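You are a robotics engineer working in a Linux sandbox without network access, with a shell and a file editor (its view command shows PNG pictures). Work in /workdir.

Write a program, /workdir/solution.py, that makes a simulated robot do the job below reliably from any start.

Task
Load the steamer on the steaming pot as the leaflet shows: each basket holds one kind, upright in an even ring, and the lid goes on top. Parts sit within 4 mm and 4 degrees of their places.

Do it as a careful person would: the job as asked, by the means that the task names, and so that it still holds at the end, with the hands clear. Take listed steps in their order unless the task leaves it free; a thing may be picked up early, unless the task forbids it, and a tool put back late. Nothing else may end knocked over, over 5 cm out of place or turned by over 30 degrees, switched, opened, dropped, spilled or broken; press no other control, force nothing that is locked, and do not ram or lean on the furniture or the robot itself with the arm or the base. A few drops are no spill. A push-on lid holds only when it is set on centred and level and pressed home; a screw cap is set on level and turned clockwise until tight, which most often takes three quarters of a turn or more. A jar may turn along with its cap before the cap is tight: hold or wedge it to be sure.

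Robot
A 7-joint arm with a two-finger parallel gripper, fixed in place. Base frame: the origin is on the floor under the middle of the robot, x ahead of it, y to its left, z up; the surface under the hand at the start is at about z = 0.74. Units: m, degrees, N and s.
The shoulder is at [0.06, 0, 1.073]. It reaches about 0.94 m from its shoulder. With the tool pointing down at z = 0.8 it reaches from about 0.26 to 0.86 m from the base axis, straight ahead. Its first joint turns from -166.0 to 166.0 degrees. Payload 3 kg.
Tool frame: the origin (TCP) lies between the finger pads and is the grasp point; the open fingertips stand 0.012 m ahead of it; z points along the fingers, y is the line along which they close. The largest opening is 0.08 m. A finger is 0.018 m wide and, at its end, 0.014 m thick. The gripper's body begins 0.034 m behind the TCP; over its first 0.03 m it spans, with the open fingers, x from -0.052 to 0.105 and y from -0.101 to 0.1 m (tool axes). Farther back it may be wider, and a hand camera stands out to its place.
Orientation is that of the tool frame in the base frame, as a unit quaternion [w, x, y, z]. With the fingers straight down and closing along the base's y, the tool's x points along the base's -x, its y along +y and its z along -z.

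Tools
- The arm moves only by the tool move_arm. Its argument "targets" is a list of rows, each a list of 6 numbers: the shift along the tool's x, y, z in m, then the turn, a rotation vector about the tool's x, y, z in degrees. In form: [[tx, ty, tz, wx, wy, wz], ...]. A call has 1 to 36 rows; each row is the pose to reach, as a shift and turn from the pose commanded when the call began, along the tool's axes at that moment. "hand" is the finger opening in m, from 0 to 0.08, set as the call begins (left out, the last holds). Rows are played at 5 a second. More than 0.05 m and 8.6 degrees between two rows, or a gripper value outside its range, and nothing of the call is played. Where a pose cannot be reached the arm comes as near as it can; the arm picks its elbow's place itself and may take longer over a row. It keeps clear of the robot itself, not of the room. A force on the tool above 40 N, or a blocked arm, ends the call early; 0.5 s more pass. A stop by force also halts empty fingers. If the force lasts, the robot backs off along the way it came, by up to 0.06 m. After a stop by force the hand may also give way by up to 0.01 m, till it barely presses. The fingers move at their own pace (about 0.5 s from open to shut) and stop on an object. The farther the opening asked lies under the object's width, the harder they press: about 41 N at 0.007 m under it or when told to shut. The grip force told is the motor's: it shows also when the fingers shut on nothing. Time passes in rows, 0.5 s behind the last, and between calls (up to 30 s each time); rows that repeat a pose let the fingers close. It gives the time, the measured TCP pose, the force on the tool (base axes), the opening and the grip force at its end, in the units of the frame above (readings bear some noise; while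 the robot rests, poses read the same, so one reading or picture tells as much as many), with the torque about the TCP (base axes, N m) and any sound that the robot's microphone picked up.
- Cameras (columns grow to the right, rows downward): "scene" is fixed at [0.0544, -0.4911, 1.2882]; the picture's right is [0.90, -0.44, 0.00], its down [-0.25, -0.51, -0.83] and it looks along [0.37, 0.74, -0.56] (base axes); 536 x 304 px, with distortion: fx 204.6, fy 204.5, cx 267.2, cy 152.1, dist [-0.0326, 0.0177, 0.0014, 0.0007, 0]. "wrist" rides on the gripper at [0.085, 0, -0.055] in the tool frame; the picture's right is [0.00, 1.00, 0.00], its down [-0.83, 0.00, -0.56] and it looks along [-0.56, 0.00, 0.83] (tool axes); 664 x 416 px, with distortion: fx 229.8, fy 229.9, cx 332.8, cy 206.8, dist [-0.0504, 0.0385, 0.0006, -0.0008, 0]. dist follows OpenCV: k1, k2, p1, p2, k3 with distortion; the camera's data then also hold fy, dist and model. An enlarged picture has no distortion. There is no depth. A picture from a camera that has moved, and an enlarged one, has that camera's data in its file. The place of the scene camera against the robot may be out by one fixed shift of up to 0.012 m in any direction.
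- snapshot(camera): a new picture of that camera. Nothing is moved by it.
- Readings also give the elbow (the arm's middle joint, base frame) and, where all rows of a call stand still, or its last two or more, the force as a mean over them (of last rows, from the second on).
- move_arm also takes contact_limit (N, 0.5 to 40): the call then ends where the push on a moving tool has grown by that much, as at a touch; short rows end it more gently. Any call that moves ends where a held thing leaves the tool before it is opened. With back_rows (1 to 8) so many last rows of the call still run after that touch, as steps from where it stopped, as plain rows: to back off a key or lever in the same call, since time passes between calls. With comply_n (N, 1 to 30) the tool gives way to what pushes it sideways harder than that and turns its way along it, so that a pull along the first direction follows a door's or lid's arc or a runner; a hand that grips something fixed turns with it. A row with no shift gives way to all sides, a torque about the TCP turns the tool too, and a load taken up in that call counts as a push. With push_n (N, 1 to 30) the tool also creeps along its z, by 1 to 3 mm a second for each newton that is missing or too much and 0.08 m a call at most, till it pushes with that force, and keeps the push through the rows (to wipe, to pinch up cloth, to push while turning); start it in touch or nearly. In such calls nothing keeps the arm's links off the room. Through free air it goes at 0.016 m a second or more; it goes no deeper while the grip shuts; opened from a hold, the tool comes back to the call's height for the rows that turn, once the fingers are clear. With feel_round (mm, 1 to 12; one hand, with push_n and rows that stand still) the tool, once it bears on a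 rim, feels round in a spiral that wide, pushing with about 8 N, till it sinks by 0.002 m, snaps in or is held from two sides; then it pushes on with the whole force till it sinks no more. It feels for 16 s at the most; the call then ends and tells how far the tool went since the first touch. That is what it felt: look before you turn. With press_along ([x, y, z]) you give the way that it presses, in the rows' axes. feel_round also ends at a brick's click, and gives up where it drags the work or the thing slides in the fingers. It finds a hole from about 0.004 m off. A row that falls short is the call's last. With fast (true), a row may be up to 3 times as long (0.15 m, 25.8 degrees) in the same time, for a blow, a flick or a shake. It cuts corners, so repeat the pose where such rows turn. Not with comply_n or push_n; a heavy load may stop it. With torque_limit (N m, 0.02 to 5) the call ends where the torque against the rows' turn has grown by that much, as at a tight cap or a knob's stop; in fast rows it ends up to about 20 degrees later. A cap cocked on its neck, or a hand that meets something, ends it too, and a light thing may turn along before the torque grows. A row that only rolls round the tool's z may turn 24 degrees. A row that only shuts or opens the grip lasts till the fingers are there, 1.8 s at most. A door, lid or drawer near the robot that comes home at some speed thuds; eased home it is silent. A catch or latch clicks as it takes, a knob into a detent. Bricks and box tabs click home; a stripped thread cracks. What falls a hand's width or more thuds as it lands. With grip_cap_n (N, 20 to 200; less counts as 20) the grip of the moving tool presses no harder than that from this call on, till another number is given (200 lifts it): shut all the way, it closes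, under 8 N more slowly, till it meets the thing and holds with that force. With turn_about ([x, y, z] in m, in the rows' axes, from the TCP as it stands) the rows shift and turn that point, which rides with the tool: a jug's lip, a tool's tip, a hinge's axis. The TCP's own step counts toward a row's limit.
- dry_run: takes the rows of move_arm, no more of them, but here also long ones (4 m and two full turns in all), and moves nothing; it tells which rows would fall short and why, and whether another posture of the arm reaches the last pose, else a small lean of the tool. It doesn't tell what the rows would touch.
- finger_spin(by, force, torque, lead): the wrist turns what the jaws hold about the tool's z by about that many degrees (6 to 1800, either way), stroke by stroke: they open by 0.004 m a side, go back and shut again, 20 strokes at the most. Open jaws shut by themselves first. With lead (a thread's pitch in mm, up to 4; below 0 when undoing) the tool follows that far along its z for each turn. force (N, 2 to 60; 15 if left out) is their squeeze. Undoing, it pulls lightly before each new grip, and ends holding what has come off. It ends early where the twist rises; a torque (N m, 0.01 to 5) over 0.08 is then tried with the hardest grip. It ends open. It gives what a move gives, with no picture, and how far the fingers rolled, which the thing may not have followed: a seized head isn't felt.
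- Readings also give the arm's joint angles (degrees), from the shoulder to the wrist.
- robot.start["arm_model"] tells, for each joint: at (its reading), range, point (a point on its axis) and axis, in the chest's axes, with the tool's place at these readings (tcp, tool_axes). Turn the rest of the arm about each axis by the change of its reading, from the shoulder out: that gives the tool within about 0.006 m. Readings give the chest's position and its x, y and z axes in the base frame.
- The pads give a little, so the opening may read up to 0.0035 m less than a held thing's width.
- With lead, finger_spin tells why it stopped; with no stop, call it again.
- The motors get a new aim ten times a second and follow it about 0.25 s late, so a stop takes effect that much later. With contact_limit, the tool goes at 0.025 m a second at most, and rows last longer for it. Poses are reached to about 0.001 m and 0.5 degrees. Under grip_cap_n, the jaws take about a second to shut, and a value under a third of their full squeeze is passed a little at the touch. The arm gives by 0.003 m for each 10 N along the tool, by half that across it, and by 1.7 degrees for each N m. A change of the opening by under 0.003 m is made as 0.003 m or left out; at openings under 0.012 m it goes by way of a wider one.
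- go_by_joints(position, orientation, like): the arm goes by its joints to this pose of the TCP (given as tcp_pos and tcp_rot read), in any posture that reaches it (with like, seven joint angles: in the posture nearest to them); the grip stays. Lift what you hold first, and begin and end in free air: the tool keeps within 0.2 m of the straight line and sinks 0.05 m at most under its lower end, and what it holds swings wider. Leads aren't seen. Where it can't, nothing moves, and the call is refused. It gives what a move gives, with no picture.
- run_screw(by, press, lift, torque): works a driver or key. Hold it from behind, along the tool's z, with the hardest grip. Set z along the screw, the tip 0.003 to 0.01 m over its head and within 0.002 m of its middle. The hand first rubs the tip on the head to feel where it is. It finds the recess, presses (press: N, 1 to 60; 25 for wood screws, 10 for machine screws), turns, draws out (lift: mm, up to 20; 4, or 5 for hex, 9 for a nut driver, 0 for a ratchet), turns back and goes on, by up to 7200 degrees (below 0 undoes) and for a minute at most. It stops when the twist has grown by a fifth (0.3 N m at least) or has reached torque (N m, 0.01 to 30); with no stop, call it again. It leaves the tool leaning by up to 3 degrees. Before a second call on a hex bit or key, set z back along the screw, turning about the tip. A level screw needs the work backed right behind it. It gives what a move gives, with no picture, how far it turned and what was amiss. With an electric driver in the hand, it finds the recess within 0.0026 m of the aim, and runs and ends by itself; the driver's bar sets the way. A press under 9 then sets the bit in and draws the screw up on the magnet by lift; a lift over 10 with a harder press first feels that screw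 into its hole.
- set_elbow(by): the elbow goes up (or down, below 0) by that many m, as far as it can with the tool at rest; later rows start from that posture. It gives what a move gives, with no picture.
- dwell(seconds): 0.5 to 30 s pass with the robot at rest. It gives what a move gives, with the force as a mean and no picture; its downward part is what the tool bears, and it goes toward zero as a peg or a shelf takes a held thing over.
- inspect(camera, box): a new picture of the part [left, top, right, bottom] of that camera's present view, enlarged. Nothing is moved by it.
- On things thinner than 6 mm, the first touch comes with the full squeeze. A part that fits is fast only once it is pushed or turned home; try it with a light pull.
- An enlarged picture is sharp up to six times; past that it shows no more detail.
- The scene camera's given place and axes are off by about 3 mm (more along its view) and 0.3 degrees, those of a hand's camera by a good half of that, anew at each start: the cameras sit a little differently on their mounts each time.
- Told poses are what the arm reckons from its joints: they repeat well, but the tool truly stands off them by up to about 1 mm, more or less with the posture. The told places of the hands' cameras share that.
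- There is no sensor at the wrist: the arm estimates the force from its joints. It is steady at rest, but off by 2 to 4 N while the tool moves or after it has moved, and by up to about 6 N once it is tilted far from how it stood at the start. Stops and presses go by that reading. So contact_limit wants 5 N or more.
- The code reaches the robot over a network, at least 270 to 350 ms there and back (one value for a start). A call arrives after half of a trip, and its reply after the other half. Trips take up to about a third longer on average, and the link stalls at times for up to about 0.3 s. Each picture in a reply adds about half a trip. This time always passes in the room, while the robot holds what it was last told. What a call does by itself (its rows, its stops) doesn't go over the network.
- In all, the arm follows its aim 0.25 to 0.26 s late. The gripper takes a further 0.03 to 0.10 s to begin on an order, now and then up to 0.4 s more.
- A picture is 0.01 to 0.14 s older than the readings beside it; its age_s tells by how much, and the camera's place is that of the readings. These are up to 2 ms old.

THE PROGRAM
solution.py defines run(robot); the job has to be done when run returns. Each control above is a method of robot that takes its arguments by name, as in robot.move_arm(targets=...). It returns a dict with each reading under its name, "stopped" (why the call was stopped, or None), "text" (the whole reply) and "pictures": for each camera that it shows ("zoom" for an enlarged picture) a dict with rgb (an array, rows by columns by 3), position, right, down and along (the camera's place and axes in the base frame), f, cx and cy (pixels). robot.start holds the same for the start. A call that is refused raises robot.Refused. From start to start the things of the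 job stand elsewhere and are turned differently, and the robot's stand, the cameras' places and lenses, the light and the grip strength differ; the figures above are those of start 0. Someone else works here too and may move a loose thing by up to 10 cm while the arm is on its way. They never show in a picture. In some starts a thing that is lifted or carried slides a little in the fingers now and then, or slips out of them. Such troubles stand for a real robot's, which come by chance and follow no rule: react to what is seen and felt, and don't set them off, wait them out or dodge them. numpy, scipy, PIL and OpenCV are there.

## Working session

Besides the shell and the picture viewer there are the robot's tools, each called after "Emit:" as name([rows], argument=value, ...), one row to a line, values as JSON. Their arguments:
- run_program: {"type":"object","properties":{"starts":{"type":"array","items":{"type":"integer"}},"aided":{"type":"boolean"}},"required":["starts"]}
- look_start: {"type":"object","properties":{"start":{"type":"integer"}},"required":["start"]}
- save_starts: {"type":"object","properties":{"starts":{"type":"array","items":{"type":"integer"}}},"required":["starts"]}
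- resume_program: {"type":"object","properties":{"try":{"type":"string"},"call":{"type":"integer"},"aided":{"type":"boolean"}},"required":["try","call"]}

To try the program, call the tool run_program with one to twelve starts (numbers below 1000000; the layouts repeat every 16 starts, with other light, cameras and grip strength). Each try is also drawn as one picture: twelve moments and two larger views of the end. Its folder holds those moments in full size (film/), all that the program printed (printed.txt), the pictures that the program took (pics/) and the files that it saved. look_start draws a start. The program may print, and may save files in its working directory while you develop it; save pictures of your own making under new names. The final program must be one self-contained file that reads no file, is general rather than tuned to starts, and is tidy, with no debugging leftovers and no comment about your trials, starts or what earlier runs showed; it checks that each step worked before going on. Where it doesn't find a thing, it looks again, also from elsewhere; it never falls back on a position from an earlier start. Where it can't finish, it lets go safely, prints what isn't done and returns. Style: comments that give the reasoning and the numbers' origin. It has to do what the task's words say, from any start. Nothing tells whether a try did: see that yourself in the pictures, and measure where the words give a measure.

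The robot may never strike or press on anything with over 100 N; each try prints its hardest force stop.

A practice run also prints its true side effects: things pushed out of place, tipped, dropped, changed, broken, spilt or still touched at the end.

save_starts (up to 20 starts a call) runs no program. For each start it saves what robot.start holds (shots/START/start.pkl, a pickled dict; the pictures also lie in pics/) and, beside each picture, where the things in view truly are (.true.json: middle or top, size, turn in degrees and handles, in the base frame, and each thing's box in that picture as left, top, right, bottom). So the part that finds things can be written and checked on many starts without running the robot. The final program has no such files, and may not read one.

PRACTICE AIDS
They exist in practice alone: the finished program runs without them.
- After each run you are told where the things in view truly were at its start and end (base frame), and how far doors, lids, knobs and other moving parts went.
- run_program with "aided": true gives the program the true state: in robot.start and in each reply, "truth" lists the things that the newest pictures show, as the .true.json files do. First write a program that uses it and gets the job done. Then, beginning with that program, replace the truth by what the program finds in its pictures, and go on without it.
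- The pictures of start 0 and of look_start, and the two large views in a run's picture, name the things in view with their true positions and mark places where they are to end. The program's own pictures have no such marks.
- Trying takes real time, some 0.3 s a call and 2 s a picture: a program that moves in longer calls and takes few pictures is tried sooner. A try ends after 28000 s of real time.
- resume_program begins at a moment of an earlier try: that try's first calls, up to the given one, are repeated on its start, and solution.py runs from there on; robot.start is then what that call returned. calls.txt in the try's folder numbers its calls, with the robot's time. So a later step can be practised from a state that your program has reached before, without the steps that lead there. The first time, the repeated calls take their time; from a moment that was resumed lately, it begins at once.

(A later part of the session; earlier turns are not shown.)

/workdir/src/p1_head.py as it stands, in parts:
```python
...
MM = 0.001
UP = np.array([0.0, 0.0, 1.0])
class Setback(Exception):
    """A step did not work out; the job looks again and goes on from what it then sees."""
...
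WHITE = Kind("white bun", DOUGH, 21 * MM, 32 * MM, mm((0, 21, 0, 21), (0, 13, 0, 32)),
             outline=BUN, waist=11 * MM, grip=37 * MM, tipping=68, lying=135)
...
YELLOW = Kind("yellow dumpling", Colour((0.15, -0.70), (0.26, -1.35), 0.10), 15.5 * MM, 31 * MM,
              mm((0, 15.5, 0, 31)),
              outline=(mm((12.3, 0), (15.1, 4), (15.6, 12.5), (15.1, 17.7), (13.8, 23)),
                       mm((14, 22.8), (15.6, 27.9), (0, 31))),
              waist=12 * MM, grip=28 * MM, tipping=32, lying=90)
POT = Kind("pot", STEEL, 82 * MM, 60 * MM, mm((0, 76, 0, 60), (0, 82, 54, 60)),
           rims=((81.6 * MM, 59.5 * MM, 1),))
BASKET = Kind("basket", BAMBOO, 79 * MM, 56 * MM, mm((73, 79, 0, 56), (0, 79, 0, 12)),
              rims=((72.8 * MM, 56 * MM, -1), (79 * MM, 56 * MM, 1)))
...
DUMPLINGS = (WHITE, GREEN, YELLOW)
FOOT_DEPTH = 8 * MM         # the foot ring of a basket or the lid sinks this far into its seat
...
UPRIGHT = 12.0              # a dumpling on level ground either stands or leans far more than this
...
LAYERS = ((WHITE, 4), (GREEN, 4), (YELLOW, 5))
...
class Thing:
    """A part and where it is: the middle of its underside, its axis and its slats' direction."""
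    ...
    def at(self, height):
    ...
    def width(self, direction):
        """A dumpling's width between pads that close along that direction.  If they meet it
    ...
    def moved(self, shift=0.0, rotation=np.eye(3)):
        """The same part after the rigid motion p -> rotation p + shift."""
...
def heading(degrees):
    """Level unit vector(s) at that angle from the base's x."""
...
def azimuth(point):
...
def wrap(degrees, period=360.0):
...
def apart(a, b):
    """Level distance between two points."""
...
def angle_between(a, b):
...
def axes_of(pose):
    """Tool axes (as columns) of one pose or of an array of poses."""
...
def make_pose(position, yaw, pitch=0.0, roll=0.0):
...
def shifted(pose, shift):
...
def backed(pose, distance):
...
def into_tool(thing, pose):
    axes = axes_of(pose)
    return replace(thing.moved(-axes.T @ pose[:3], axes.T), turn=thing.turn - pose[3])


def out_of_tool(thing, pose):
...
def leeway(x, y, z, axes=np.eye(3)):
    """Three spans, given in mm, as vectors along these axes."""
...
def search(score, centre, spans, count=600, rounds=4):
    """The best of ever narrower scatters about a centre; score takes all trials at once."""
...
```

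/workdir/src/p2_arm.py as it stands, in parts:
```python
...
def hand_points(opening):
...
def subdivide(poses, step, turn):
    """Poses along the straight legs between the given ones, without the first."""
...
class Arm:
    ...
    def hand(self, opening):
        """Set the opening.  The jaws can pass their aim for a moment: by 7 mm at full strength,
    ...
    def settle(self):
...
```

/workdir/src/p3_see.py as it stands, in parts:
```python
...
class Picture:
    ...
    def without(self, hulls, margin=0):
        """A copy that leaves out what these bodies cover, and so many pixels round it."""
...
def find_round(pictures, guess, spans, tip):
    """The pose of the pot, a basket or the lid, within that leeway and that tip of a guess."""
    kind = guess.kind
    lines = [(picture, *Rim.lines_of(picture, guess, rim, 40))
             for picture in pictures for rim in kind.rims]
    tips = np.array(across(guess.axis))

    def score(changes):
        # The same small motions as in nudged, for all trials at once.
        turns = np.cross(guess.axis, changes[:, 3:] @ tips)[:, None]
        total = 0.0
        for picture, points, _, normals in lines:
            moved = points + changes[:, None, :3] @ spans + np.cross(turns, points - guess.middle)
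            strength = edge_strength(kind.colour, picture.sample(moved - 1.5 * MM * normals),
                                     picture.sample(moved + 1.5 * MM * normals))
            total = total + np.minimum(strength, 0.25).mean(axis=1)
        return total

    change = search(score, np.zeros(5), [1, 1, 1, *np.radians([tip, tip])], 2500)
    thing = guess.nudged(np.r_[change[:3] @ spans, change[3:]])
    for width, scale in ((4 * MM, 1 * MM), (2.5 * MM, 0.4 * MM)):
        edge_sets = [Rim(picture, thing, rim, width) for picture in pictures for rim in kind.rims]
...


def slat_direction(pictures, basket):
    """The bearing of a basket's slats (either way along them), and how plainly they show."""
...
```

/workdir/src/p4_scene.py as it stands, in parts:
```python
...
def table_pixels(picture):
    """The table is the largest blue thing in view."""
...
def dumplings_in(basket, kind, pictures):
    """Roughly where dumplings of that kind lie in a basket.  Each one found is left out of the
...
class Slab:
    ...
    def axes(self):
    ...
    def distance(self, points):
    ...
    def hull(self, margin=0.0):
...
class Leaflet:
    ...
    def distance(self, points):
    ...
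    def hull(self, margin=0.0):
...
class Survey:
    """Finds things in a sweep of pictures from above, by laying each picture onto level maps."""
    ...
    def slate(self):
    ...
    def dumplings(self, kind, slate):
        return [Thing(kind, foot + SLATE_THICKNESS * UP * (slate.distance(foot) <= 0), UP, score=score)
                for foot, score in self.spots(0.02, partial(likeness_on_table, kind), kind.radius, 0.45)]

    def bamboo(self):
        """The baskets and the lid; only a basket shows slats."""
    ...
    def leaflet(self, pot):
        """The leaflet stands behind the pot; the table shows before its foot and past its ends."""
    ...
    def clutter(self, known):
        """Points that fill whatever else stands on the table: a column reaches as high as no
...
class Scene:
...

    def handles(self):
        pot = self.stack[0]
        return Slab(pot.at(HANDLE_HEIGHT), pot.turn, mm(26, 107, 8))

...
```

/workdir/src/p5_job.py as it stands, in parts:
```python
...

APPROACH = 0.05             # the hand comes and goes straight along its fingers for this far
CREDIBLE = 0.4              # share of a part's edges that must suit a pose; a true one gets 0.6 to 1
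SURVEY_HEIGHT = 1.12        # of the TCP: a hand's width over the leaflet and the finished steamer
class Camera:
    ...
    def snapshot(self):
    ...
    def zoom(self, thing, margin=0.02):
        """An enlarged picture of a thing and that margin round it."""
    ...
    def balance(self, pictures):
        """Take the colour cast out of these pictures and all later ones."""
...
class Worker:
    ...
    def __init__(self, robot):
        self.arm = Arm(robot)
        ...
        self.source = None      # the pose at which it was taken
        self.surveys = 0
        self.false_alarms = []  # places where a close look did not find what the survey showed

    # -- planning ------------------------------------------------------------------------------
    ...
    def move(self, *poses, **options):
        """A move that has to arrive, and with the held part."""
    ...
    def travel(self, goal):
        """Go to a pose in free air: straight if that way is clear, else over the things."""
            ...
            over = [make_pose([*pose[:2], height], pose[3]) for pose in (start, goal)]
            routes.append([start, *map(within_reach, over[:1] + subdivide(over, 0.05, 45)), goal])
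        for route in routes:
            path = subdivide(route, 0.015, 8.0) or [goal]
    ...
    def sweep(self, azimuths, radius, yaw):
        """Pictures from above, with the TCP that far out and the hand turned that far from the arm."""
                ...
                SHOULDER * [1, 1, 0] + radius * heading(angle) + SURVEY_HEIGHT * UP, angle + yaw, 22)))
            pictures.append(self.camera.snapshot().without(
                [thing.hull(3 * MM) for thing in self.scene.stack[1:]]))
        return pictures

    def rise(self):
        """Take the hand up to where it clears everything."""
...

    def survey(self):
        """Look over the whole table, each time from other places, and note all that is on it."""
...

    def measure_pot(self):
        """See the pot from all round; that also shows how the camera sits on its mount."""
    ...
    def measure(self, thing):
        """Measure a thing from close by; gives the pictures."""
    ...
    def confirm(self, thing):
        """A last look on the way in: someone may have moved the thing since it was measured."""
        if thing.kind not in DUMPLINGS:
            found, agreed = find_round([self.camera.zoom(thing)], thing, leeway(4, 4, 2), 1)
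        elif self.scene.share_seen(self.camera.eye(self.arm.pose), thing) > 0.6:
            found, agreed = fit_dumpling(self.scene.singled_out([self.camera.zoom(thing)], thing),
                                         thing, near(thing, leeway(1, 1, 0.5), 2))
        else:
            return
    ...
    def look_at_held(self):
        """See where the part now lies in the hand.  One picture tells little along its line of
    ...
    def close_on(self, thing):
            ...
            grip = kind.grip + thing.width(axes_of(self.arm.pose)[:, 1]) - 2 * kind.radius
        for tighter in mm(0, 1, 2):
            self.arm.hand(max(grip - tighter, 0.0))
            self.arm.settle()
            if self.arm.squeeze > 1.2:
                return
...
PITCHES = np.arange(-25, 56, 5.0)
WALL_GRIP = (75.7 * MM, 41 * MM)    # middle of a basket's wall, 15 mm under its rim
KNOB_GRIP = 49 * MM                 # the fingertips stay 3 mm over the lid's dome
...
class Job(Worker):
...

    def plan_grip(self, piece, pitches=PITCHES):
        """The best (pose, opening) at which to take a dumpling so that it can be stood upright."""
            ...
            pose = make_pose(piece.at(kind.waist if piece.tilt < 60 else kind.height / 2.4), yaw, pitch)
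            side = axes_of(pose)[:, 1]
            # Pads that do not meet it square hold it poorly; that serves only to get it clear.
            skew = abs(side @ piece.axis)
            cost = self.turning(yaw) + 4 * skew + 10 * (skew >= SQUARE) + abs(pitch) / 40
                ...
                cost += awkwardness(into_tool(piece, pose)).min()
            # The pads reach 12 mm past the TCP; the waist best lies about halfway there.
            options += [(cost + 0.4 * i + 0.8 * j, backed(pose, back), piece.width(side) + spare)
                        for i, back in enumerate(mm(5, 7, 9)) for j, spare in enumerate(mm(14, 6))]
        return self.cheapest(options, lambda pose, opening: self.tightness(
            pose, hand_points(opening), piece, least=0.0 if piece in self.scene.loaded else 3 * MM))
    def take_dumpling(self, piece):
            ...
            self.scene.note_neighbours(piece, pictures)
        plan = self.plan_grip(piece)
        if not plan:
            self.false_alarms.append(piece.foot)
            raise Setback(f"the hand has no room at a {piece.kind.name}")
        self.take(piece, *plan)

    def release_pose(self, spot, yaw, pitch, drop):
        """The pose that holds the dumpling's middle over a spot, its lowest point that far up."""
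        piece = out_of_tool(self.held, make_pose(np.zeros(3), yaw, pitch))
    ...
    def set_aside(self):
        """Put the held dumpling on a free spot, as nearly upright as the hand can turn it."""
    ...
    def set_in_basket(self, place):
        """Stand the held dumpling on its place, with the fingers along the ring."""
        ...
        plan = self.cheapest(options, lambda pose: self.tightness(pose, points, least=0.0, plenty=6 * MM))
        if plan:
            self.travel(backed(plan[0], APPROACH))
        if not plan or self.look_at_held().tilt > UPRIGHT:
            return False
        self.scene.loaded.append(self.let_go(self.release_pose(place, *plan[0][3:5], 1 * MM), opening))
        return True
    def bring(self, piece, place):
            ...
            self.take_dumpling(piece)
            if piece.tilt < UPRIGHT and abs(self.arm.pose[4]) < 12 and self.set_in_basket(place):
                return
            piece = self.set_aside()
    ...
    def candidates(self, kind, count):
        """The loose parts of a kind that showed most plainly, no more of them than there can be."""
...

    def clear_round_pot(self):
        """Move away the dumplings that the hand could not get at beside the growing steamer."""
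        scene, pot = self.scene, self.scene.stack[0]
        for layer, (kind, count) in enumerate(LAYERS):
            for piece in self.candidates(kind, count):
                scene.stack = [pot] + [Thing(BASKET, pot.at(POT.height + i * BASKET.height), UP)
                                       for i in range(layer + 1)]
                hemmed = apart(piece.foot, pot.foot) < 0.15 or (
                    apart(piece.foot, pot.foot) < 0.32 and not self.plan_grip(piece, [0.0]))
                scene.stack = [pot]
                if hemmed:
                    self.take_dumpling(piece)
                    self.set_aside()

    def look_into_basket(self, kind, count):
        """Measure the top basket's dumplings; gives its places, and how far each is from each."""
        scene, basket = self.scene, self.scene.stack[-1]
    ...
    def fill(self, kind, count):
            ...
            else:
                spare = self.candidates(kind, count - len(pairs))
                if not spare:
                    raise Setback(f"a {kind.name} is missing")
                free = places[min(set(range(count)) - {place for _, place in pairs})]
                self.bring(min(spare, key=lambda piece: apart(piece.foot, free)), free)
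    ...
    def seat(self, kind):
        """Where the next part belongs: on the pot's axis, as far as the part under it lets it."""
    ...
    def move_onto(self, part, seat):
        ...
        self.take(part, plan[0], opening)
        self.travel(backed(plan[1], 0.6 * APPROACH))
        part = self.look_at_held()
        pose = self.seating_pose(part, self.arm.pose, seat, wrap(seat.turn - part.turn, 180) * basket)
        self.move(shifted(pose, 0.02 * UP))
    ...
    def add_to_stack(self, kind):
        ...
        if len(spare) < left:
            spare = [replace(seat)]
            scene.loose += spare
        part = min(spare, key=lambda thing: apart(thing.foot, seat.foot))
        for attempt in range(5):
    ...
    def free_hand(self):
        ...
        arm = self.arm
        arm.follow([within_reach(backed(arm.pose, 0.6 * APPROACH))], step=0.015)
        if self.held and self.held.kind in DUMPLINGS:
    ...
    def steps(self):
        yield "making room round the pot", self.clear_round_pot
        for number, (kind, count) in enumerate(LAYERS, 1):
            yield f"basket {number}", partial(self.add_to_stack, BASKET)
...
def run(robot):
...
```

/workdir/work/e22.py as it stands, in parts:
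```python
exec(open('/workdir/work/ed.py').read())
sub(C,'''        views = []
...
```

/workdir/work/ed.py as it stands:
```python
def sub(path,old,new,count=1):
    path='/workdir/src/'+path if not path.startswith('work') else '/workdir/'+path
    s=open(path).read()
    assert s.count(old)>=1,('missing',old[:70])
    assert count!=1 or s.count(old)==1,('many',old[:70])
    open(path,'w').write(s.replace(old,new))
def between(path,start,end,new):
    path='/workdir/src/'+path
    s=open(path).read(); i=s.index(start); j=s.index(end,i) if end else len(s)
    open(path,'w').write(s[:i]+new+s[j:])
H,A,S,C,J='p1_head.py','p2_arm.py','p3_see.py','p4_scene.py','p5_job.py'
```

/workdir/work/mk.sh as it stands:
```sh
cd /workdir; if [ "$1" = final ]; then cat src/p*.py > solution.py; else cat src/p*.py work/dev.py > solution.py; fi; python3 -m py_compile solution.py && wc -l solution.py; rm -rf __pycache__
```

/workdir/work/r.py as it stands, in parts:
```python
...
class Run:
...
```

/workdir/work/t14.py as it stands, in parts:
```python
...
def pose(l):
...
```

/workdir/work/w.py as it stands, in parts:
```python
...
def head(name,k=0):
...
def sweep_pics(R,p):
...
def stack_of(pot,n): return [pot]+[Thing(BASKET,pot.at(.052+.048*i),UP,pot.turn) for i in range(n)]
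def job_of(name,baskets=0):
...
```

```bash
cd /workdir && grep -h "took" runs/019_start{9,6,1}/dev.txt | grep -o "gap.*mid" | head -70; cat work/t22.py; cat work/r.py; cat work/odd.py
```

```text
gap 33.5 F 2.2 Fs [2.7, 2.1] mid
gap 34.5 F 1.5 Fs [12.2, 1.8] mid
gap 27.9 F 2.1 Fs [1.8, 1.8] mid
gap 4.9 F 25.2 Fs [25.2, 24.8] mid
gap 37.4 F 2.2 Fs [2.2, 1.8] mid
gap 37.4 F 2.1 Fs [2.3, 2.2] mid
gap 37.6 F 1.8 Fs [2.9, 1.6] mid
gap 38.0 F 2.2 Fs [2.8, 2.2] mid
gap 36.3 F 4.2 Fs [4.2, 4.0] mid
gap 6.2 F 25.2 Fs [24.7, 25.4] mid
gap 34.5 F 2.2 Fs [2.2, 2.3] mid
gap 34.5 F 2.3 Fs [3.5, 16.2, 21.7, 14.2] mid
gap 34.6 F 0.9 Fs [1.8, 1.7] mid
gap 34.2 F 2.4 Fs [1.9, 2.1] mid
gap 34.2 F 2.1 Fs [1.5, 1.6] mid
gap 6.1 F 25.5 Fs [25.2, 24.9] mid
gap 28.5 F 2.0 Fs [1.5, 2.0] mid
gap 28.3 F 2.0 Fs [2.3, 2.9] mid
gap 27.9 F 1.9 Fs [1.9, 1.9] mid
gap 28.3 F 1.7 Fs [14.0, 1.3] mid
gap 27.0 F 1.9 Fs [7.3, 0.4, 1.0, 1.4] mid
gap 27.9 F 24.5 Fs [25.1, 25.2] mid
gap 37.5 F 3.1 Fs [3.0, 2.5] mid
gap 28.0 F 2.9 Fs [3.0, 3.0] mid
gap 28.6 F 3.0 Fs [2.9, 3.0] mid
gap 6.2 F 34.0 Fs [34.1, 33.7] mid
gap 37.0 F 3.4 Fs [4.8, 3.5] mid
gap 37.0 F 3.6 Fs [3.1, 3.3] mid
gap 36.7 F 4.0 Fs [4.2, 3.6] mid
gap 37.2 F 2.9 Fs [3.4, 3.2] mid
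gap 37.0 F 4.3 Fs [4.1, 3.7] mid
gap 5.0 F 33.9 Fs [34.1, 34.0] mid
gap 34.7 F 2.6 Fs [2.2, 2.5] mid
gap 34.7 F 1.7 Fs [2.4, 1.5] mid
gap 34.2 F 2.3 Fs [2.3, 1.9] mid
gap 33.6 F 3.0 Fs [3.0, 2.6] mid
gap 34.2 F 2.3 Fs [2.4, 1.6] mid
gap 5.3 F 34.1 Fs [33.7, 34.5] mid
gap 6.2 F 34.0 Fs [34.1, 33.7] mid
gap 27.7 F 2.5 Fs [2.9, 2.1] mid
gap 28.3 F 1.1 Fs [1.2, 1.9] mid
gap 28.0 F 2.3 Fs [2.9, 2.8] mid
gap 26.9 F 2.2 Fs [2.8, 3.1] mid
gap 28.3 F 0.8 Fs [1.8, 1.6] mid
gap 28.3 F 2.7 Fs [2.5, 2.8] mid
gap 28.3 F 1.1 Fs [1.8, 1.3] mid
gap 28.0 F 34.2 Fs [33.9, 34.2] mid
gap 28.0 F 34.2 Fs [33.9, 34.0] mid
gap 37.8 F 2.7 Fs [3.9, 2.6] mid
gap 34.0 F 2.4 Fs [2.5, 1.9] mid
gap 5.1 F 25.1 Fs [25.4, 24.9] mid
gap 37.8 F 2.1 Fs [2.4, 2.4] mid
gap 37.3 F 2.6 Fs [3.1, 2.6] mid
gap 38.1 F 1.9 Fs [2.8, 2.8] mid
gap 37.8 F 3.0 Fs [3.2, 2.5] mid
gap 5.1 F 25.4 Fs [24.9, 25.2] mid
gap 5.1 F 26.0 Fs [0.2, 25.2, 25.1] mid
gap 34.6 F 2.0 Fs [1.9, 1.9] mid
gap 34.8 F 1.8 Fs [2.9, 2.1] mid
gap 34.3 F 1.1 Fs [0.2, 1.4, 1.7] mid
gap 34.3 F 1.8 Fs [2.7, 1.9] mid
gap 34.0 F 1.8 Fs [2.3, 1.7] mid
gap 5.1 F 24.8 Fs [24.6, 24.8] mid
gap 27.8 F 2.6 Fs [0.3, 2.0, 2.5] mid
gap 28.6 F 2.5 Fs [1.8, 1.9, 2.4, 2.2] mid
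gap 26.5 F 4.7 Fs [7.1, 4.5] mid
gap 28.1 F 2.0 Fs [2.1, 2.0] mid
gap 28.1 F 1.6 Fs [8.0, 1.5] mid
gap 28.6 F 2.9 Fs [1.8, 2.4] mid
gap 27.8 F 2.3 Fs [1.8, 0.9, 2.3, 2.7] mid
exec(open('/workdir/work/w.py').read())
j,R=job_of('019_start1',2); sc=j.scene
sc.loose=[t for t in sc.loose if t.kind is not WHITE and apart(t.foot,(.327,-.144))>.02 and apart(t.foot,(.4,-.09))>.02]
j.arm.pose=make_pose([.3268,-.1442,.8072],163.3); j.arm.opening=.0348
j.held=into_tool(Thing(GREEN,np.array([.3268,-.1442,.7897]),UP),j.arm.pose)
b=sc.stack[-1]
start=j.arm.pose; points=np.vstack([hand_points(.0348),j.held.hull()])
for a in (45,135,225,315):
  place=b.at(.012)+.041*heading(b.turn+a)
  for yaw in yaws_at(place,bearing(place-b.foot),180):
    goal=backed(j.release_pose(place,yaw,0,.001),APPROACH); needed=min(0.02,0.8*j.room([start,goal],points))
    print(a,round(yaw),'needed %.1f'%(needed*1e3),end=': ')
    for height in np.arange(max(start[2],goal[2]),SURVEY_HEIGHT+.08,.06):
        over=[make_pose([*pose[:2],height],pose[3]) for pose in (start,goal)]
        path=subdivide([start,*map(within_reach,over[:1]+subdivide(over,.05,45)),goal],.015,8.)
        bad=[p for p in path[1:] if not j.arm_fits(p)]
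        print('%.0f/%d'%(j.room(path,points)*1e3,len(bad)),end=' ')
    print(bad and (bad[0],j.arm.joints_for(bad[0])))
print(j.arm.model['range'])
exec(open('/workdir/work/h.py').read())
import json,re
from pv import pics,grid
def data(path):
    p=json.load(open(path.replace('.png','.json'))); p['rgb']=cv2.imread(path)[:,:,::-1].copy(); return p
class Run:
    def __init__(s,name,mount=np.zeros(6)):
        s.name=name; s.files=pics(name); s.mount=np.array(mount)
        st=pickle.load(open('/workdir/shots/%s/start.pkl'%name.split('start')[1],'rb'))
        class Rb: start=st
        s.arm=Arm(Rb); s.cam=Camera(s.arm)
        t=np.vstack([table_pixels(Picture(data(f),np.zeros(6))) for f in s.files[:6]])
        s.cast=np.r_[0,np.median(t[:,1:],0)-TABLE_HUE].astype(np.float32)
    def pic(s,n):
        d=data(s.files[n-1]); P=Picture(d,np.zeros(6)); u,_,v=np.linalg.svd(P.told_axes.T@s.cam.axes); tool=u@v
        P.pose=pose_from(P.told_origin-tool@s.cam.place,tool,0); P.remount(s.mount); P.colours-=s.cast; P.rgb=d['rgb']; return P
def vec(s): return np.array([float(x) for x in s.split()])
import sys,re
# odd.py RUN [from to]: only the lines out of the ordinary, with the lines just before them
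L=[l.rstrip() for l in open('/workdir/runs/%s/dev.txt'%sys.argv[1]) if ' confirm ' not in l or float(l.split()[-1])<.6]
def odd(l):
    if re.search('SETBACK|NEIGH|STOP|SOUND|fit_lying|confirm',l): return True
    m=re.search(r'err \[([^\]]*)\]',l)
    if m and 'let go' not in l and 'SURVEY' not in l and max(abs(float(x)) for x in m[1].split())>2: return True
    if 'measure' in l and float(re.search(r'tilt (\S+)',l)[1])>2: return True
    if 'held' in l and 'ag' in l and float(re.search(r'ag (\S+)',l)[1])<.6: return True
    if 'Fs' in l and any(5<float(x)<15 for x in re.search(r'Fs \[([^\]]*)',l)[1].replace(',',' ').split()): return True
    if 'RING' in l and any(max(abs(float(x)) for x in v.split()[:2])>1.8 for v in re.findall(r'\[([^\]]*)\]',l)): return True
    return False
def fmt(l): return re.sub(r' +',' ',re.sub(r' J \[.*| turn \S+| yaw \S+','',l).replace('true tilt','tt').replace('[ ','['))[:210]
if len(sys.argv)>3:
    for l in L:
        try: t=float(l.split()[0])
        except Exception: t=last
        last=t
        if float(sys.argv[2])<=t<=float(sys.argv[3]): print(fmt(l))
else:
    for l in L:
        if odd(l): print(fmt(l))
```

```bash
cd /workdir && ls runs | tail -20; head -30 runs/019_start2/dev.txt | cut -c1-220; grep -n "SURVEY" runs/019_start2/dev.txt | cut -c1-200
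```

```text
010_start6
010_start9
011_start2
011_start4
012_start2
012_start4
013_start4
014_start4
015_start4
016_start4
017_start2
017_start4
018_start0
018_start5
018_start6
018_start9
019_start1
019_start2
019_start6
019_start9
  82.9 c43 p20 SURVEY h 739.9 mount [-2.9  1.   1.1 -2.1  0.  -1. ] pot [345.7 449.6 739.9] tilt 0.0 turn -43.0  | err [-0.3  0.6 -0.1] true tilt 0 yaw -43.0 
   b(124,520)0.90 l(-40,644)0.88 b(256,668)0.83 b(124,828)0.81 w(480,192)0.80 w(448,264)0.70 w(504,364)0.68 w(320,216)0.67 g(528,124)0.84 g(632,208)0.83 g(192,356)0.77 g(756,228)0.71 y(696,304)0.80 y(404,324)0.72 y(556,4
  91.8 c48 p22 measure yellow [401.6 326.5 749.7] tilt 0.0 turn 0.0 ag 0.99  | err [-0.4  0.4  0.2] true tilt 0 yaw -84.0
 100.7 c51 p23  confirm ag 1.00
 104.4 c53 p24  confirm ag 0.99
 109.7 c56 p24  took [401.9 326.2 766.7 -34.4   5.    0. ] open 45 gap 28.4 F 1.9 Fs [0.9, 1.9] mid [ 0.3 -0.   3.3] J [65.8, 18.4, -20.8, 140.2, 26.9, 25.9, 56.0]
 121.1 c62 p24  let go [552.5 271.7 768.6 -31.1   5.    0. ] yellow [552.1 271.8 751.6] tilt 0.3 turn 3.2  | err [-0.9  0.7  2.1] true tilt 0 yaw -79.0
 128.3 c66 p26 measure yellow [555.9 425.  749.5] tilt 0.1 turn 0.0 ag 0.97  | err [-0.1  1.  -0. ] true tilt 0 yaw -90.0
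 132.0 c69 p27  confirm ag 0.99
 135.5 c71 p28  confirm ag 1.00
 140.9 c74 p28  took [555.9 425.  766.5  58.5   0.    0. ] open 45 gap 28.1 F 2.4 Fs [2.7, 3.1] mid [0.1 0.  2.6] J [36.4, 38.3, 4.5, 103.0, -3.9, 38.9, -15.5]
 149.9 c79 p28  let go [608.1 360.1 768.   63.3   0.    0. ] yellow [608.2 359.6 751.6] tilt 0.4 turn 4.5  | err [0.  0.6 2.1] true tilt 0 yaw -84.0
 161.4 c84 p30 measure basket [125.7 517.7 739.7] tilt 0.0 turn 0.0 ag 0.93  | err [-0.3  0.7 -0.3] true tilt 0 yaw 32.0
 168.1 c88 p31  confirm ag 0.96
 171.9 c90 p32  confirm ag 0.97
 177.2 c93 p32  took [ 99.9 588.8 780.7 200.    0.    0. ] open 30 gap 5.2 F 24.2 Fs [24.3, 24.3] mid [-0.1 75.1 15.6] J [67.1, 29.8, 18.8, 118.0, -16.7, 34.7, -102.3]
 181.3 c95 p33  held: mid [-2.9 75.  16.8] axis [  0.5   0.8 -57.3] basket [345.2 454.6 819.5] tilt 1.1 turn -45.2 ag 0.96 F 23.6  | err [ 0.2  1.1 -1.5] true tilt 0 yaw -44.0
 184.4 c98 p33 stopped stopped in row 4: the force on the tool changed by as much a F 24.1 gap 0.0052
 186.3 c98 p33 STOP stopped in row 4: the force on the tool changed by as much as was asked; the commanded pose now lies on the row's line, as far along as the tool got goal [406.9 493.4 832.8 127.7   0.5   0.8] at [407.
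 189.3 c100 p33  let go [406.9 493.4 832.8 127.7   0.5   0.8] basket [346.3 449.6 799.1] tilt 0.6 turn -42.8  | err [ 0.5  0.8 -0.9] true tilt 0 yaw -42.0
 197.2 c104 p35 measure basket [345.9 449.6 799.6] tilt 0.0 turn -42.8 ag 0.97  | err [-0.1  0.6 -0.4] true tilt 0 yaw -42.0
 202.1 c107 p36  confirm ag 0.95
 205.8 c109 p37  confirm ag 0.95
 211.0 c112 p37  took [332.7 375.1 840.6 -10.    0.    0. ] open 30 gap 5.8 F 24.4 Fs [23.9, 24.5] mid [ 0.2 76.8 15.4] J [60.6, 4.1, -6.6, 144.6, 0.8, 31.4, 63.5]
 212.2 c114 p38  held: mid [ 2.2 76.5 17.6] axis [  0.1   0.2 -57.3] basket [343.8 451.3 820.8] tilt 0.1 turn -41.8 ag 0.93 F 23.9  | err [-0.2  1.4 -1.2] true tilt 0 yaw -42.0
 215.4 c117 p38 stopped stopped in row 3: the force on the tool changed by as much a F 24.0 gap 0.0058
 217.2 c117 p38 STOP stopped in row 3: the force on the tool changed by as much as was asked; the commanded pose now lies on the row's line, as far along as the tool got goal [331.6 374.3 834.3 -12.2   0.1   0.2] at [332
 220.3 c119 p38  let go [331.6 374.3 834.3 -12.2   0.1   0.2] basket [346.5 451.1 798.5] tilt 0.9 turn -42.9  | err [ 0.4  0.7 -1.5] true tilt 0 yaw -43.0
 228.2 c123 p40 measure basket [346.2 450.1 799.6] tilt 0.0 turn -42.9 ag 0.93  | err [ 0.2  0.1 -0.4] true tilt 0 yaw -43.0
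 232.8 c126 p41  confirm ag 0.98
1:  82.9 c43 p20 SURVEY h 739.9 mount [-2.9  1.   1.1 -2.1  0.  -1. ] pot [345.7 449.6 739.9] tilt 0.0 turn -43.0  | err [-0.3  0.6 -0.1] true tilt 0 yaw -43.0 
54: 372.3 c208 p67 SURVEY h 739.9 mount [-2.9  1.   1.1 -2.1  0.  -1. ] pot [345.7 449.6 739.9] tilt 0.0 turn -43.0  
97: 585.5 c333 p105 SURVEY h 739.9 mount [-2.9  1.   1.1 -2.1  0.  -1. ] pot [345.7 449.6 739.9] tilt 0.0 turn -43.0  
140: 802.1 c462 p144 SURVEY h 739.9 mount [-2.9  1.   1.1 -2.1  0.  -1. ] pot [345.7 449.6 739.9] tilt 0.0 turn -43.0  
183:1022.9 c592 p183 SURVEY h 739.9 mount [-2.9  1.   1.1 -2.1  0.  -1. ] pot [345.7 449.6 739.9] tilt 0.0 turn -43.0  
226:1237.1 c718 p221 SURVEY h 739.9 mount [-2.9  1.   1.1 -2.1  0.  -1. ] pot [345.7 449.6 739.9] tilt 0.0 turn -43.0  
269:1449.8 c846 p260 SURVEY h 739.9 mount [-2.9  1.   1.1 -2.1  0.  -1. ] pot [345.7 449.6 739.9] tilt 0.0 turn -43.0  
```

```bash
cd /workdir && cp -r src work/src_019 && cat > /tmp/e1.py <<'EOF'
exec(open('/workdir/work/ed.py').read())
sub(S,'''    change = search(score, np.zeros(5), [1, 1, 1, *np.radians([tip, tip])], 2500)
''','''    # An edge shows within 1.5 mm, so a wide leeway needs a trial for each such square.
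    count = max(2500, int(4 * np.linalg.norm(np.cross(*spans[:2])) / (1.5 * MM) ** 2))
    change = search(score, np.zeros(5), [1, 1, 1, *np.radians([tip, tip])], count)
''')
EOF
python3 /tmp/e1.py && sh work/mk.sh && cat work/h.py && cat > work/t23.py <<'EOF'
exec(open('/workdir/work/w.py').read())
import time,sys
rng=np.random.default_rng(0)
for name in sys.argv[1:]:
    L=open('/workdir/runs/%s/dev.txt'%name).read(); n=L.count('SURVEY')
    for k in range(1,min(n,4)):
        mount,p,pot,nb=head(name,k); R=Run(name,mount); P=sweep_pics(R,p)
        top=stack_of(pot,max(nb,1))[-1]
        if nb==0: top.foot[2]+=.008
        for trial in range(3):
            g=top.moved(heading(rng.uniform(0,360))*rng.uniform(.03,.1)*(trial>0))
            Q=sorted(P,key=lambda q:apart(q.origin,g.foot))[:3]
            t=time.time(); f0,a0=find_round(Q,g,leeway(4,4,2),1); t0=time.time()-t
            t=time.time(); f,a=find_round(Q,g,leeway(105,105,4),1)
            print(name,k,nb,'old %.2f (%.1fs)'%(a0,t0),'seek %.2f'%a,np.round((f.foot-top.foot)*1e3,1),'%.1fs'%(time.time()-t))
EOF
python3 work/t23.py 019_start2 019_start6 019_start9 019_start1
```

```text
1966 solution.py
import sys,pickle,time,glob,os; sys.path.insert(0,'/workdir/work')
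from show import sheet
for _f in sorted(glob.glob('/workdir/src/p*.py')): exec(compile(open(_f).read(),_f,'exec'))
np.set_printoptions(precision=2,suppress=True,linewidth=200)
KIND={k:v for k,v in [('steaming pot',POT),('bamboo basket',BASKET),('white bun',WHITE),('round green dumpling',GREEN),('open yellow dumpling',YELLOW)]}
def load(s,run='010'):
    log,things=pickle.load(open('/workdir/runs/%s_start%s/log.pkl'%(run,s),'rb'))
    for l in log: l['P']=Picture(l['pic'],l['pose'])
    f=np.vstack([l['P'].colours.reshape(-1,3) for l in log if l['tag']=='survey']); d=f[:,2]-f[:,1]
    cast=np.median(f[d>0.65*np.percentile(d,95)],0)[1:]-TABLE_HUE
    for l in log: l['P'].colours[...,1:]-=cast.astype(np.float32)
    return log,list(things.values())
def truth_thing(t):
    k=KIND.get(t['name'],LID); return Thing(k,np.array(t['centre'])-k.height/2*UP,UP.copy(),t['yaw'])
def draw(rgb,P,t,col=(255,0,0)):
    im=np.ascontiguousarray(rgb).copy()
    for r,h,_ in t.kind.rims:
        for p in P.project(t.circle(r,h,90)[0]): cv2.circle(im,tuple(int(round(v)) for v in p),1,col,-1)
    for piece in t.kind.outline:
        pts=P.project(np.vstack([t.circle(r,h,36)[0] for r,h in piece])); cv2.polylines(im,[cv2.convexHull((pts*16).astype(np.int32))],True,col,1,cv2.LINE_AA,4)
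    if t.kind.outline: cv2.line(im,*[tuple(int(v) for v in P.project(t.at(h))) for h in (0,t.kind.height)],(0,0,255),1)
    return im
STARTS=[0,1,3,5,6,9,10,14]
019_start2 1 0 old 0.77 (0.4s) seek 0.70 [ 1.7 -0.9 -1.5] 3.1s
019_start2 1 0 old 0.08 (0.4s) seek 0.71 [ 1.7 -0.9 -1.5] 3.5s
019_start2 1 0 old 0.03 (0.4s) seek 0.72 [ 1.6 -0.9 -1.5] 3.4s
019_start2 2 0 old 0.68 (0.4s) seek 0.68 [ 1.5 -1.2 -1.6] 3.3s
019_start2 2 0 old 0.04 (0.4s) seek 0.68 [ 1.5 -1.3 -1.6] 3.3s
019_start2 2 0 old 0.09 (0.4s) seek 0.66 [ 1.2 -0.6 -1.8] 3.4s
019_start2 3 0 old 0.76 (0.4s) seek 0.77 [ 1.8 -0.8 -1.4] 3.5s
019_start2 3 0 old 0.09 (0.4s) seek 0.74 [ 1.5 -1.  -1.7] 3.4s
019_start2 3 0 old 0.03 (0.4s) seek 0.71 [ 1.7 -0.8 -1.5] 3.4s
019_start6 1 0 old 0.00 (0.4s) seek 0.04 [-55.8 114.4  -0.8] 3.7s
019_start6 1 0 old 0.00 (0.4s) seek 0.10 [ -9.2 138.5  -1.8] 3.7s
019_start6 1 0 old 0.00 (0.4s) seek 0.07 [-126.2   44.5    0.1] 3.4s
019_start6 2 3 old 0.73 (0.4s) seek 0.76 [ 0.9 -0.5 -1.6] 3.4s
019_start6 2 3 old 0.05 (0.4s) seek 0.80 [ 0.2 -0.6 -1.7] 3.2s
019_start6 2 3 old 0.05 (0.4s) seek 0.79 [ 0.2 -0.6 -1.7] 3.1s
019_start6 3 3 old 0.79 (0.4s) seek 0.82 [ 0.4 -0.3 -1.8] 3.4s
019_start6 3 3 old 0.03 (0.4s) seek 0.81 [ 0.4 -0.3 -1.8] 3.4s
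019_start6 3 3 old 0.07 (0.4s) seek 0.82 [ 0.4 -0.3 -1.8] 3.4s
019_start9 1 2 old 0.71 (0.4s) seek 0.73 [-0.5 -1.  -1.8] 4.0s
019_start9 1 2 old 0.03 (0.6s) seek 0.74 [-0.5 -1.  -1.8] 4.5s
019_start9 1 2 old 0.07 (0.5s) seek 0.73 [-0.5 -1.  -1.8] 4.6s
019_start1 1 2 old 0.69 (0.5s) seek 0.68 [-0.4  0.1 -1.5] 4.6s
019_start1 1 2 old 0.05 (0.5s) seek 0.73 [-0.4  0.4 -2. ] 4.6s
019_start1 1 2 old 0.05 (0.5s) seek 0.73 [-0.   0.8 -1.5] 4.4s
019_start1 2 3 old 0.82 (0.5s) seek 0.81 [-1.1 -0.9 -1.3] 4.8s
019_start1 2 3 old 0.09 (0.5s) seek 0.81 [-1.1 -0.9 -1.3] 4.7s
019_start1 2 3 old 0.10 (0.5s) seek 0.81 [-1.1 -0.9 -1.3] 4.4s
019_start1 3 3 old 0.81 (0.5s) seek 0.78 [-1.  -0.7 -1.2] 4.3s
019_start1 3 3 old 0.10 (0.5s) seek 0.81 [-1.1 -0.9 -1.6] 4.1s
019_start1 3 3 old 0.09 (0.5s) seek 0.79 [-1.  -0.7 -1.1] 4.3s
```

```bash
cd /workdir && cat > /tmp/e2.py <<'EOF'
exec(open('/workdir/work/ed.py').read())
# ---- approach, hover
sub(J,'''APPROACH = 0.05             # the hand comes and goes straight along its fingers for this far
''','''# The hand comes and goes straight along its fingers for this far.  That also lifts what it holds
# over any part that someone may have put in the way.
APPROACH = 0.065
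HOVER = 0.03                # a basket or the lid is measured this far over its seat
''')
sub(J,'''        self.surveys = 0
''','''        self.surveys = 0
        self.overview = []      # the last survey's pictures
''')
# ---- survey
sub(J,'''            pictures.append(self.camera.snapshot().without(
                [thing.hull(3 * MM) for thing in self.scene.stack[1:]]))
''','''            pictures.append(self.camera.snapshot())
''')
between(J,'''    def survey(self):''','''    def measure_pot(self):''','''    def look_over_table(self):
        """Take pictures of the whole table, each time from other places."""
        offset = wrap(11.0 * self.surveys, 30.0)
        self.surveys += 1
        self.rise()
        self.arm.hand(0.015)        # nearly shut fingers hide the least
        pictures = self.sweep(np.arange(-90, 91, 30) + offset, 0.56, 0)
        self.camera.balance(pictures)
        # With the hand turned round, the camera stands over the far half of the table.
        angles = [azimuth(picture.pose) for picture in pictures if len(table_pixels(picture)) > 40000]
        if angles:
            pictures += self.sweep(np.arange(min(angles), max(angles) + 15, 25), 0.6, 180)
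        self.overview = pictures
        self.arm.hand(0.06)

    def seek(self, thing, spans, tip):
        """The pot, a basket or the lid where the last survey shows it, within that leeway and that
        tip of a guess; if it does not show, the guess.  Chance edges agree to 0.1 at most."""
        pictures = sorted(self.overview, key=lambda picture: apart(picture.origin, thing.foot))[:3]
        found, agreed = find_round(pictures, thing, spans, tip)
        return found if agreed > 0.25 else replace(thing)

    def survey(self):
        """Look over the whole table and note all that is on it."""
        scene, moved = self.scene, False
        self.look_over_table()
        if len(scene.stack) > 1:        # someone may have moved the steamer, by up to 10 cm
            top = scene.stack[-1]
            shift = self.seek(top, leeway(105, 105, 4), 1).foot - top.foot
            moved = apart(shift, np.zeros(2)) > 8 * MM
            scene.shift_steamer(shift * moved)
        built = [thing.hull(3 * MM) for thing in scene.stack[1:]]
        survey = Survey([picture.without(built) for picture in self.overview], scene.height)
        scene.table, scene.slate, bamboo = survey.table, survey.slate(), survey.bamboo()
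        open_pot = survey.pot(bamboo) if len(scene.stack) < 2 else None
        if open_pot:
            scene.stack = [open_pot]
        elif not scene.stack:
            raise Setback("the pot is not in the pictures")
        scene.leaflet = scene.leaflet or survey.leaflet(scene.stack[0])
        scene.loose = [thing for thing in bamboo if apart(thing.foot, scene.stack[0].foot) > 0.12]
        large = [scene.leaflet, *scene.stack, *scene.loose]
        for kind in DUMPLINGS:
            pieces = [piece for piece in survey.dumplings(kind, scene.slate)
                      if min(thing.distance(piece.middle) for thing in large) > 0]
            # A faint one counts only if there are too few plain ones.
            scene.loose += [piece for rank, piece in enumerate(pieces)
                            if piece.score > 0.45 or rank < scene.still_loose(kind) + len(self.false_alarms)]
        for thing in scene.loose:
            thing.score -= 0.3 * sum(apart(thing.foot, place) < 0.015 for place in self.false_alarms)
        scene.clutter = survey.clutter([scene.slate, scene.leaflet, *scene.stack, *scene.loose])
        if open_pot:
            self.measure_pot()
        elif moved:
            self.measure_steamer()

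    def measure_steamer(self):
        """Take the place and the turn of the whole steamer from its top basket."""
        top = self.scene.stack[-1]
        found = replace(top)
        turn = slat_direction(self.measure(found), found)[0]
        self.scene.shift_steamer(found.foot - top.foot, wrap(turn - top.turn, 180))

''')
sub(J,"rank < scene.still_loose(kind) + len(self.false_alarms)]","rank < scene.still_loose(kind)]")
sub(C,'''    def handles(self):
''','''    def still_loose(self, kind):
        """How many dumplings of that kind have yet to go into a basket."""
        later = DUMPLINGS.index(kind) + 2 - len(self.stack)
        return 0 if later < 0 else dict(LAYERS)[kind] - (0 if later else len(self.loaded))

    def shift_steamer(self, shift, turn=0.0):
        for thing in self.stack + self.loaded:
            thing.foot, thing.turn = thing.foot + shift * [1, 1, 0], thing.turn + turn

    def handles(self):
''')
sub(C,"kind.radius, 0.45)]","kind.radius, 0.2)]")
# ---- confirm
between(J,'''        if thing.kind not in DUMPLINGS:
            found, agreed = find_round([self.camera.zoom(thing)]''','''        elif self.scene.share_seen''','''        if thing.kind not in DUMPLINGS:
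            picture = self.camera.zoom(thing)
            if self.held:
                picture = picture.without([out_of_tool(self.held, picture.pose).hull(3 * MM)])
            found, agreed = find_round([picture], thing, leeway(4, 4, 2), 1)
''')
sub(J,'''        self.travel(backed(plan[1], 0.6 * APPROACH))
        part = self.look_at_held()
''','''        hover = backed(plan[1], HOVER)
        # With the part held 2 cm aside, the camera sees past it to the rim that it is to sit on.
        self.travel(shifted(hover, -0.02 * axes_of(hover)[:, 0]))
        self.confirm(self.scene.stack[-1])
        self.move(hover)
        part = self.look_at_held()
''')
sub(J,'''        if plan:
            self.travel(backed(plan[0], APPROACH))
        if not plan or self.look_at_held().tilt > UPRIGHT:
            return False
''','''        if not plan:
            return False
        self.travel(backed(plan[0], APPROACH))
        self.confirm(self.scene.stack[-1])
        if self.look_at_held().tilt > UPRIGHT:
            return False
''')
sub(J,"backed(arm.pose, 0.6 * APPROACH)","backed(arm.pose, HOVER)")
# ---- stray part
sub(J,'''            spare = [replace(seat)]
            scene.loose += spare
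''','''            spare = [self.seek(seat.moved(FOOT_DEPTH / 2 * UP), leeway(70, 70, 6), 5)]
            scene.loose += spare
        else:
            self.clear_round_pot()
''')
between(J,'''    def clear_round_pot(self):''','''    def look_into_basket''','''    def clear_round_pot(self):
        """Move away the dumplings that the hand could not get at beside the growing steamer."""
        scene, built = self.scene, self.scene.stack
        pot = built[0]
        for baskets, (kind, count) in list(enumerate(LAYERS, 1))[len(built) - 1:]:
            for piece in self.candidates(kind, count):
                scene.stack = [pot] + [Thing(BASKET, pot.at(POT.height + i * BASKET.height), UP)
                                       for i in range(baskets)]
                hemmed = apart(piece.foot, pot.foot) < 0.15 or (
                    apart(piece.foot, pot.foot) < 0.32 and not self.plan_grip(piece, [0.0], FIRM_HOLDS))
                scene.stack = built
                if hemmed:
                    self.take_dumpling(piece)
                    self.set_aside()

''')
sub(J,'''        yield "making room round the pot", self.clear_round_pot
''','')
# ---- marginal grips
sub(J,'''WALL_GRIP = ''','''# Where a dumpling's waist may lie in the pads, as (x, z) in tool axes.  The pads reach 9 mm to each
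# side of the TCP and 12 mm past it; their very corners serve to draw one out from beside the pot.
FIRM_HOLDS = mm((0, 5), (0, 7), (0, 9))
SLIGHT_HOLDS = mm((-5, 8), (5, 8), (0, 12), (-8, 11), (8, 11), (0, 15), (-11, 14), (11, 14))
WALL_GRIP = ''')
sub(J,"def plan_grip(self, piece, pitches=PITCHES):","def plan_grip(self, piece, pitches, holds):")
sub(J,'''            side = axes_of(pose)[:, 1]
            # Pads that''','''            axes = axes_of(pose)
            # Pads that''')
sub(J,"skew = abs(side @ piece.axis)","skew = abs(axes[:, 1] @ piece.axis)")
sub(J,'''            # The pads reach 12 mm past the TCP; the waist best lies about halfway there.
            options += [(cost + 0.4 * i + 0.8 * j, backed(pose, back), piece.width(side) + spare)
                        for i, back in enumerate(mm(5, 7, 9)) for j, spare in enumerate(mm(14, 6))]
''','''            width = piece.width(axes[:, 1])
            options += [(cost + 0.4 * i + 0.8 * j, shifted(pose, -axes[:, ::2] @ hold), width + spare)
                        for i, hold in enumerate(holds) for j, spare in enumerate(mm(14, 6))]
''')
sub(J,'''        plan = self.plan_grip(piece)
''','''        plan = (self.plan_grip(piece, PITCHES, FIRM_HOLDS)
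                or self.plan_grip(piece, [-30, *PITCHES, 60], SLIGHT_HOLDS))
''')
sub(J,'''            if piece.tilt < UPRIGHT and abs(self.arm.pose[4]) < 12 and self.set_in_basket(place):
''','''            firm = np.linalg.norm(self.held.middle) < 8 * MM and abs(self.arm.pose[4]) < 12
            if firm and piece.tilt < UPRIGHT and self.set_in_basket(place):
''')
# ---- closing
sub(J,'''        for tighter in mm(0, 1, 2):
            self.arm.hand(max(grip - tighter, 0.0))
            self.arm.settle()
''','''        for tighter in mm(0, 1, 2, 3.5):
            self.arm.hand(max(grip - tighter, 0.0))
            for _ in range(3):
                self.arm.settle()
                # While the motor still brakes, its force reads far more than a dumpling gets.
                if kind not in DUMPLINGS or self.arm.squeeze < 6:
                    break
''')
# ---- a dumpling fallen into a spare basket
sub(J,'''                spare = self.candidates(kind, count - len(pairs))
                if not spare:
                    raise Setback(f"a {kind.name} is missing")
''','''                spare = self.candidates(kind, count - len(pairs)) or self.strays(kind)
''')
sub(J,'''    def clear_round_pot(self):''','''    def strays(self, kind):
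        """The dumplings of a kind that have fallen into a basket that is still on the table."""
        scene = self.scene
        for basket in self.candidates(BASKET, len(LAYERS) + 1 - len(scene.stack)):
            found = dumplings_in(basket, kind, self.measure(basket))
            scene.loose += found
            if found:
                return found
        raise Setback(f"a {kind.name} is missing")

    def clear_round_pot(self):''')
EOF
python3 /tmp/e2.py && sh work/mk.sh && python3 work/t22.py
```

```text
2038 solution.py
45 -51 needed 20.0: 22/0 26/5 26/5 26/5 26/5 (array([  0.33,  -0.14,   0.84, 163.3 ,   0.  ,   0.  ]), array([ -28.39,   -6.89,    0.  ,  173.08,   -0.  ,   13.82, -191.7 ]))
45 129 needed 20.0: 22/0 26/5 26/5 26/5 26/5 (array([  0.33,  -0.14,   0.84, 163.3 ,   0.  ,   0.  ]), array([ -28.39,   -6.89,    0.  ,  173.08,   -0.  ,   13.82, -191.7 ]))
135 39 needed 20.0: 22/0 26/5 26/5 26/5 26/5 (array([  0.33,  -0.14,   0.84, 163.3 ,   0.  ,   0.  ]), array([ -28.39,   -6.89,    0.  ,  173.08,   -0.  ,   13.82, -191.7 ]))
225 -51 needed 20.0: 22/0 26/5 26/5 26/5 26/5 (array([  0.33,  -0.14,   0.84, 163.3 ,   0.  ,   0.  ]), array([ -28.39,   -6.89,    0.  ,  173.08,   -0.  ,   13.82, -191.7 ]))
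225 129 needed 20.0: 22/0 26/5 26/5 26/5 26/5 (array([  0.33,  -0.14,   0.84, 163.3 ,   0.  ,   0.  ]), array([ -28.39,   -6.89,    0.  ,  173.08,   -0.  ,   13.82, -191.7 ]))
315 39 needed 20.0: 22/0 26/5 26/5 26/5 26/5 (array([  0.33,  -0.14,   0.84, 163.3 ,   0.  ,   0.  ]), array([ -28.39,   -6.89,    0.  ,  173.08,   -0.  ,   13.82, -191.7 ]))
[[-164.  164.]
 [ -99.   99.]
 [-164.  164.]
 [   6.  174.]
 [-164.  164.]
 [ -33.  179.]
 [-209.  119.]]
```

```bash
cd /workdir && cat > /tmp/e3.py <<'EOF'
exec(open('/workdir/work/ed.py').read())
sub(J,'''            routes.append([start, *map(within_reach, over[:1] + subdivide(over, 0.05, 45)), goal])
''','''            way = over[:1] + subdivide(over, 0.05, 45)
            # Close to the base, the hand has to go outward before it can rise.
            routes += [[start, *map(within_reach, via), goal] for via in (way, [start, *way, goal])]
''')
EOF
python3 /tmp/e3.py && sh work/mk.sh && cat > work/t24.py <<'EOF'
exec(open('/workdir/work/w.py').read())
import time
for name,nb in (('019_start1',1),('019_start6',3)):
    j,R=job_of(name,nb); sc=j.scene; pot=sc.stack[0]; j.arm.pose=make_pose(pot.foot+[0,0,.3],azimuth(pot.foot)+40)
    keep=[t for t in sc.loose if apart(t.foot,pot.foot)>.17 and t.kind in DUMPLINGS][:6]
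    print(name,pot.foot,pot.turn,azimuth(pot.foot))
    for kind,ax in ((WHITE,UP),(YELLOW,UP),(YELLOW,heading(20))):
      for r in (0,.006,.015):
        out=[]
        t=time.time()
        for a in range(0,360,45):
            p=Thing(kind,pot.foot+(.0765+kind.radius+r)*heading(pot.turn+a),ax.copy())
            p=p.moved([*(p.foot-p.middle)[:2],sc.height-p.lowest])
            if sc.slate.distance(p.middle*[1,1,0]+sc.height*UP)<.01: p=p.moved(.01*UP)
            sc.loose=keep+[p]
            pl=j.plan_grip(p,PITCHES,FIRM_HOLDS); tag='F'
            if not pl: pl=j.plan_grip(p,[-30,*PITCHES,60],SLIGHT_HOLDS); tag='s'
            if pl:
                h=into_tool(p,pl[0]); w=h.at(kind.waist)*1e3
                out.append('%s%.0f(%.0f,%.0f)'%(tag,pl[0][4],w[0],w[2]))
            else: out.append('--')
        print(kind.name[:6],'%.0f'%angle_between(ax,UP),r,' '.join(out),'%.0fs'%(time.time()-t))
EOF
python3 work/t24.py
```

```text
2040 solution.py
Still running in the background as job /tmp/bash_jobs.1000/0aee129592e2 (pid 6002).
```

```bash
sleep 120; cat /tmp/bash_jobs.1000/0aee129592e2/stdout; nproc
```

```text
2040 solution.py
2
```

```bash
kill -- -$(cat /tmp/bash_jobs.1000/0aee129592e2/pid); cd /workdir; cat > work/t25.py <<'EOF'
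exec(open('/workdir/work/w.py').read())
import time,cProfile
j,R=job_of('019_start1',1); sc=j.scene; pot=sc.stack[0]; j.arm.pose=make_pose(pot.foot+[0,0,.3],azimuth(pot.foot)+40)
keep=[t for t in sc.loose if apart(t.foot,pot.foot)>.17 and t.kind in DUMPLINGS][:6]
p=Thing(WHITE,pot.foot+(.0765+.021)*heading(pot.turn),UP); sc.loose=keep+[p]
print(len(hand_points(.056)))
cProfile.run('print(j.plan_grip(p,PITCHES,FIRM_HOLDS))','/tmp/prof')
import pstats; pstats.Stats('/tmp/prof').sort_stats('cumtime').print_stats(14)
EOF
timeout 300 python3 -u work/t25.py | cut -c1-150
```

```text
750
None
Wed Dec 30 23:12:00 2026    /tmp/prof

         2373480 function calls in 29.412 seconds

   Ordered by: cumulative time
   List reduced from 152 to 14 due to restriction <14>

   ncalls  tottime  percall  cumtime  percall filename:lineno(function)
        1    0.000    0.000   29.412   29.412 {built-in method builtins.exec}
        1    0.001    0.001   29.412   29.412 <string>:1(<module>)
        1    0.012    0.012   29.412   29.412 /workdir/src/p5_job.py:447(plan_grip)
        1    0.009    0.009   29.349   29.349 /workdir/src/p5_job.py:98(cheapest)
     2958    0.012    0.000   29.340    0.010 /workdir/src/p5_job.py:463(<lambda>)
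     2958    0.011    0.000   29.326    0.010 /workdir/src/p5_job.py:109(tightness)
     2958    0.083    0.000   28.936    0.010 /workdir/src/p5_job.py:86(room)
     2958   23.607    0.008   28.333    0.010 /workdir/src/p4_scene.py:276(room)
    23392    1.378    0.000    3.415    0.000 /workdir/src/p1_head.py:172(distance)
   126127    1.433    0.000    1.433    0.000 {method 'reduce' of 'numpy.ufunc' objects}
    52700    0.381    0.000    1.246    0.000 /workdir/src/p1_head.py:244(beyond)
    52700    0.153    0.000    0.526    0.000 {built-in method builtins.sum}
```

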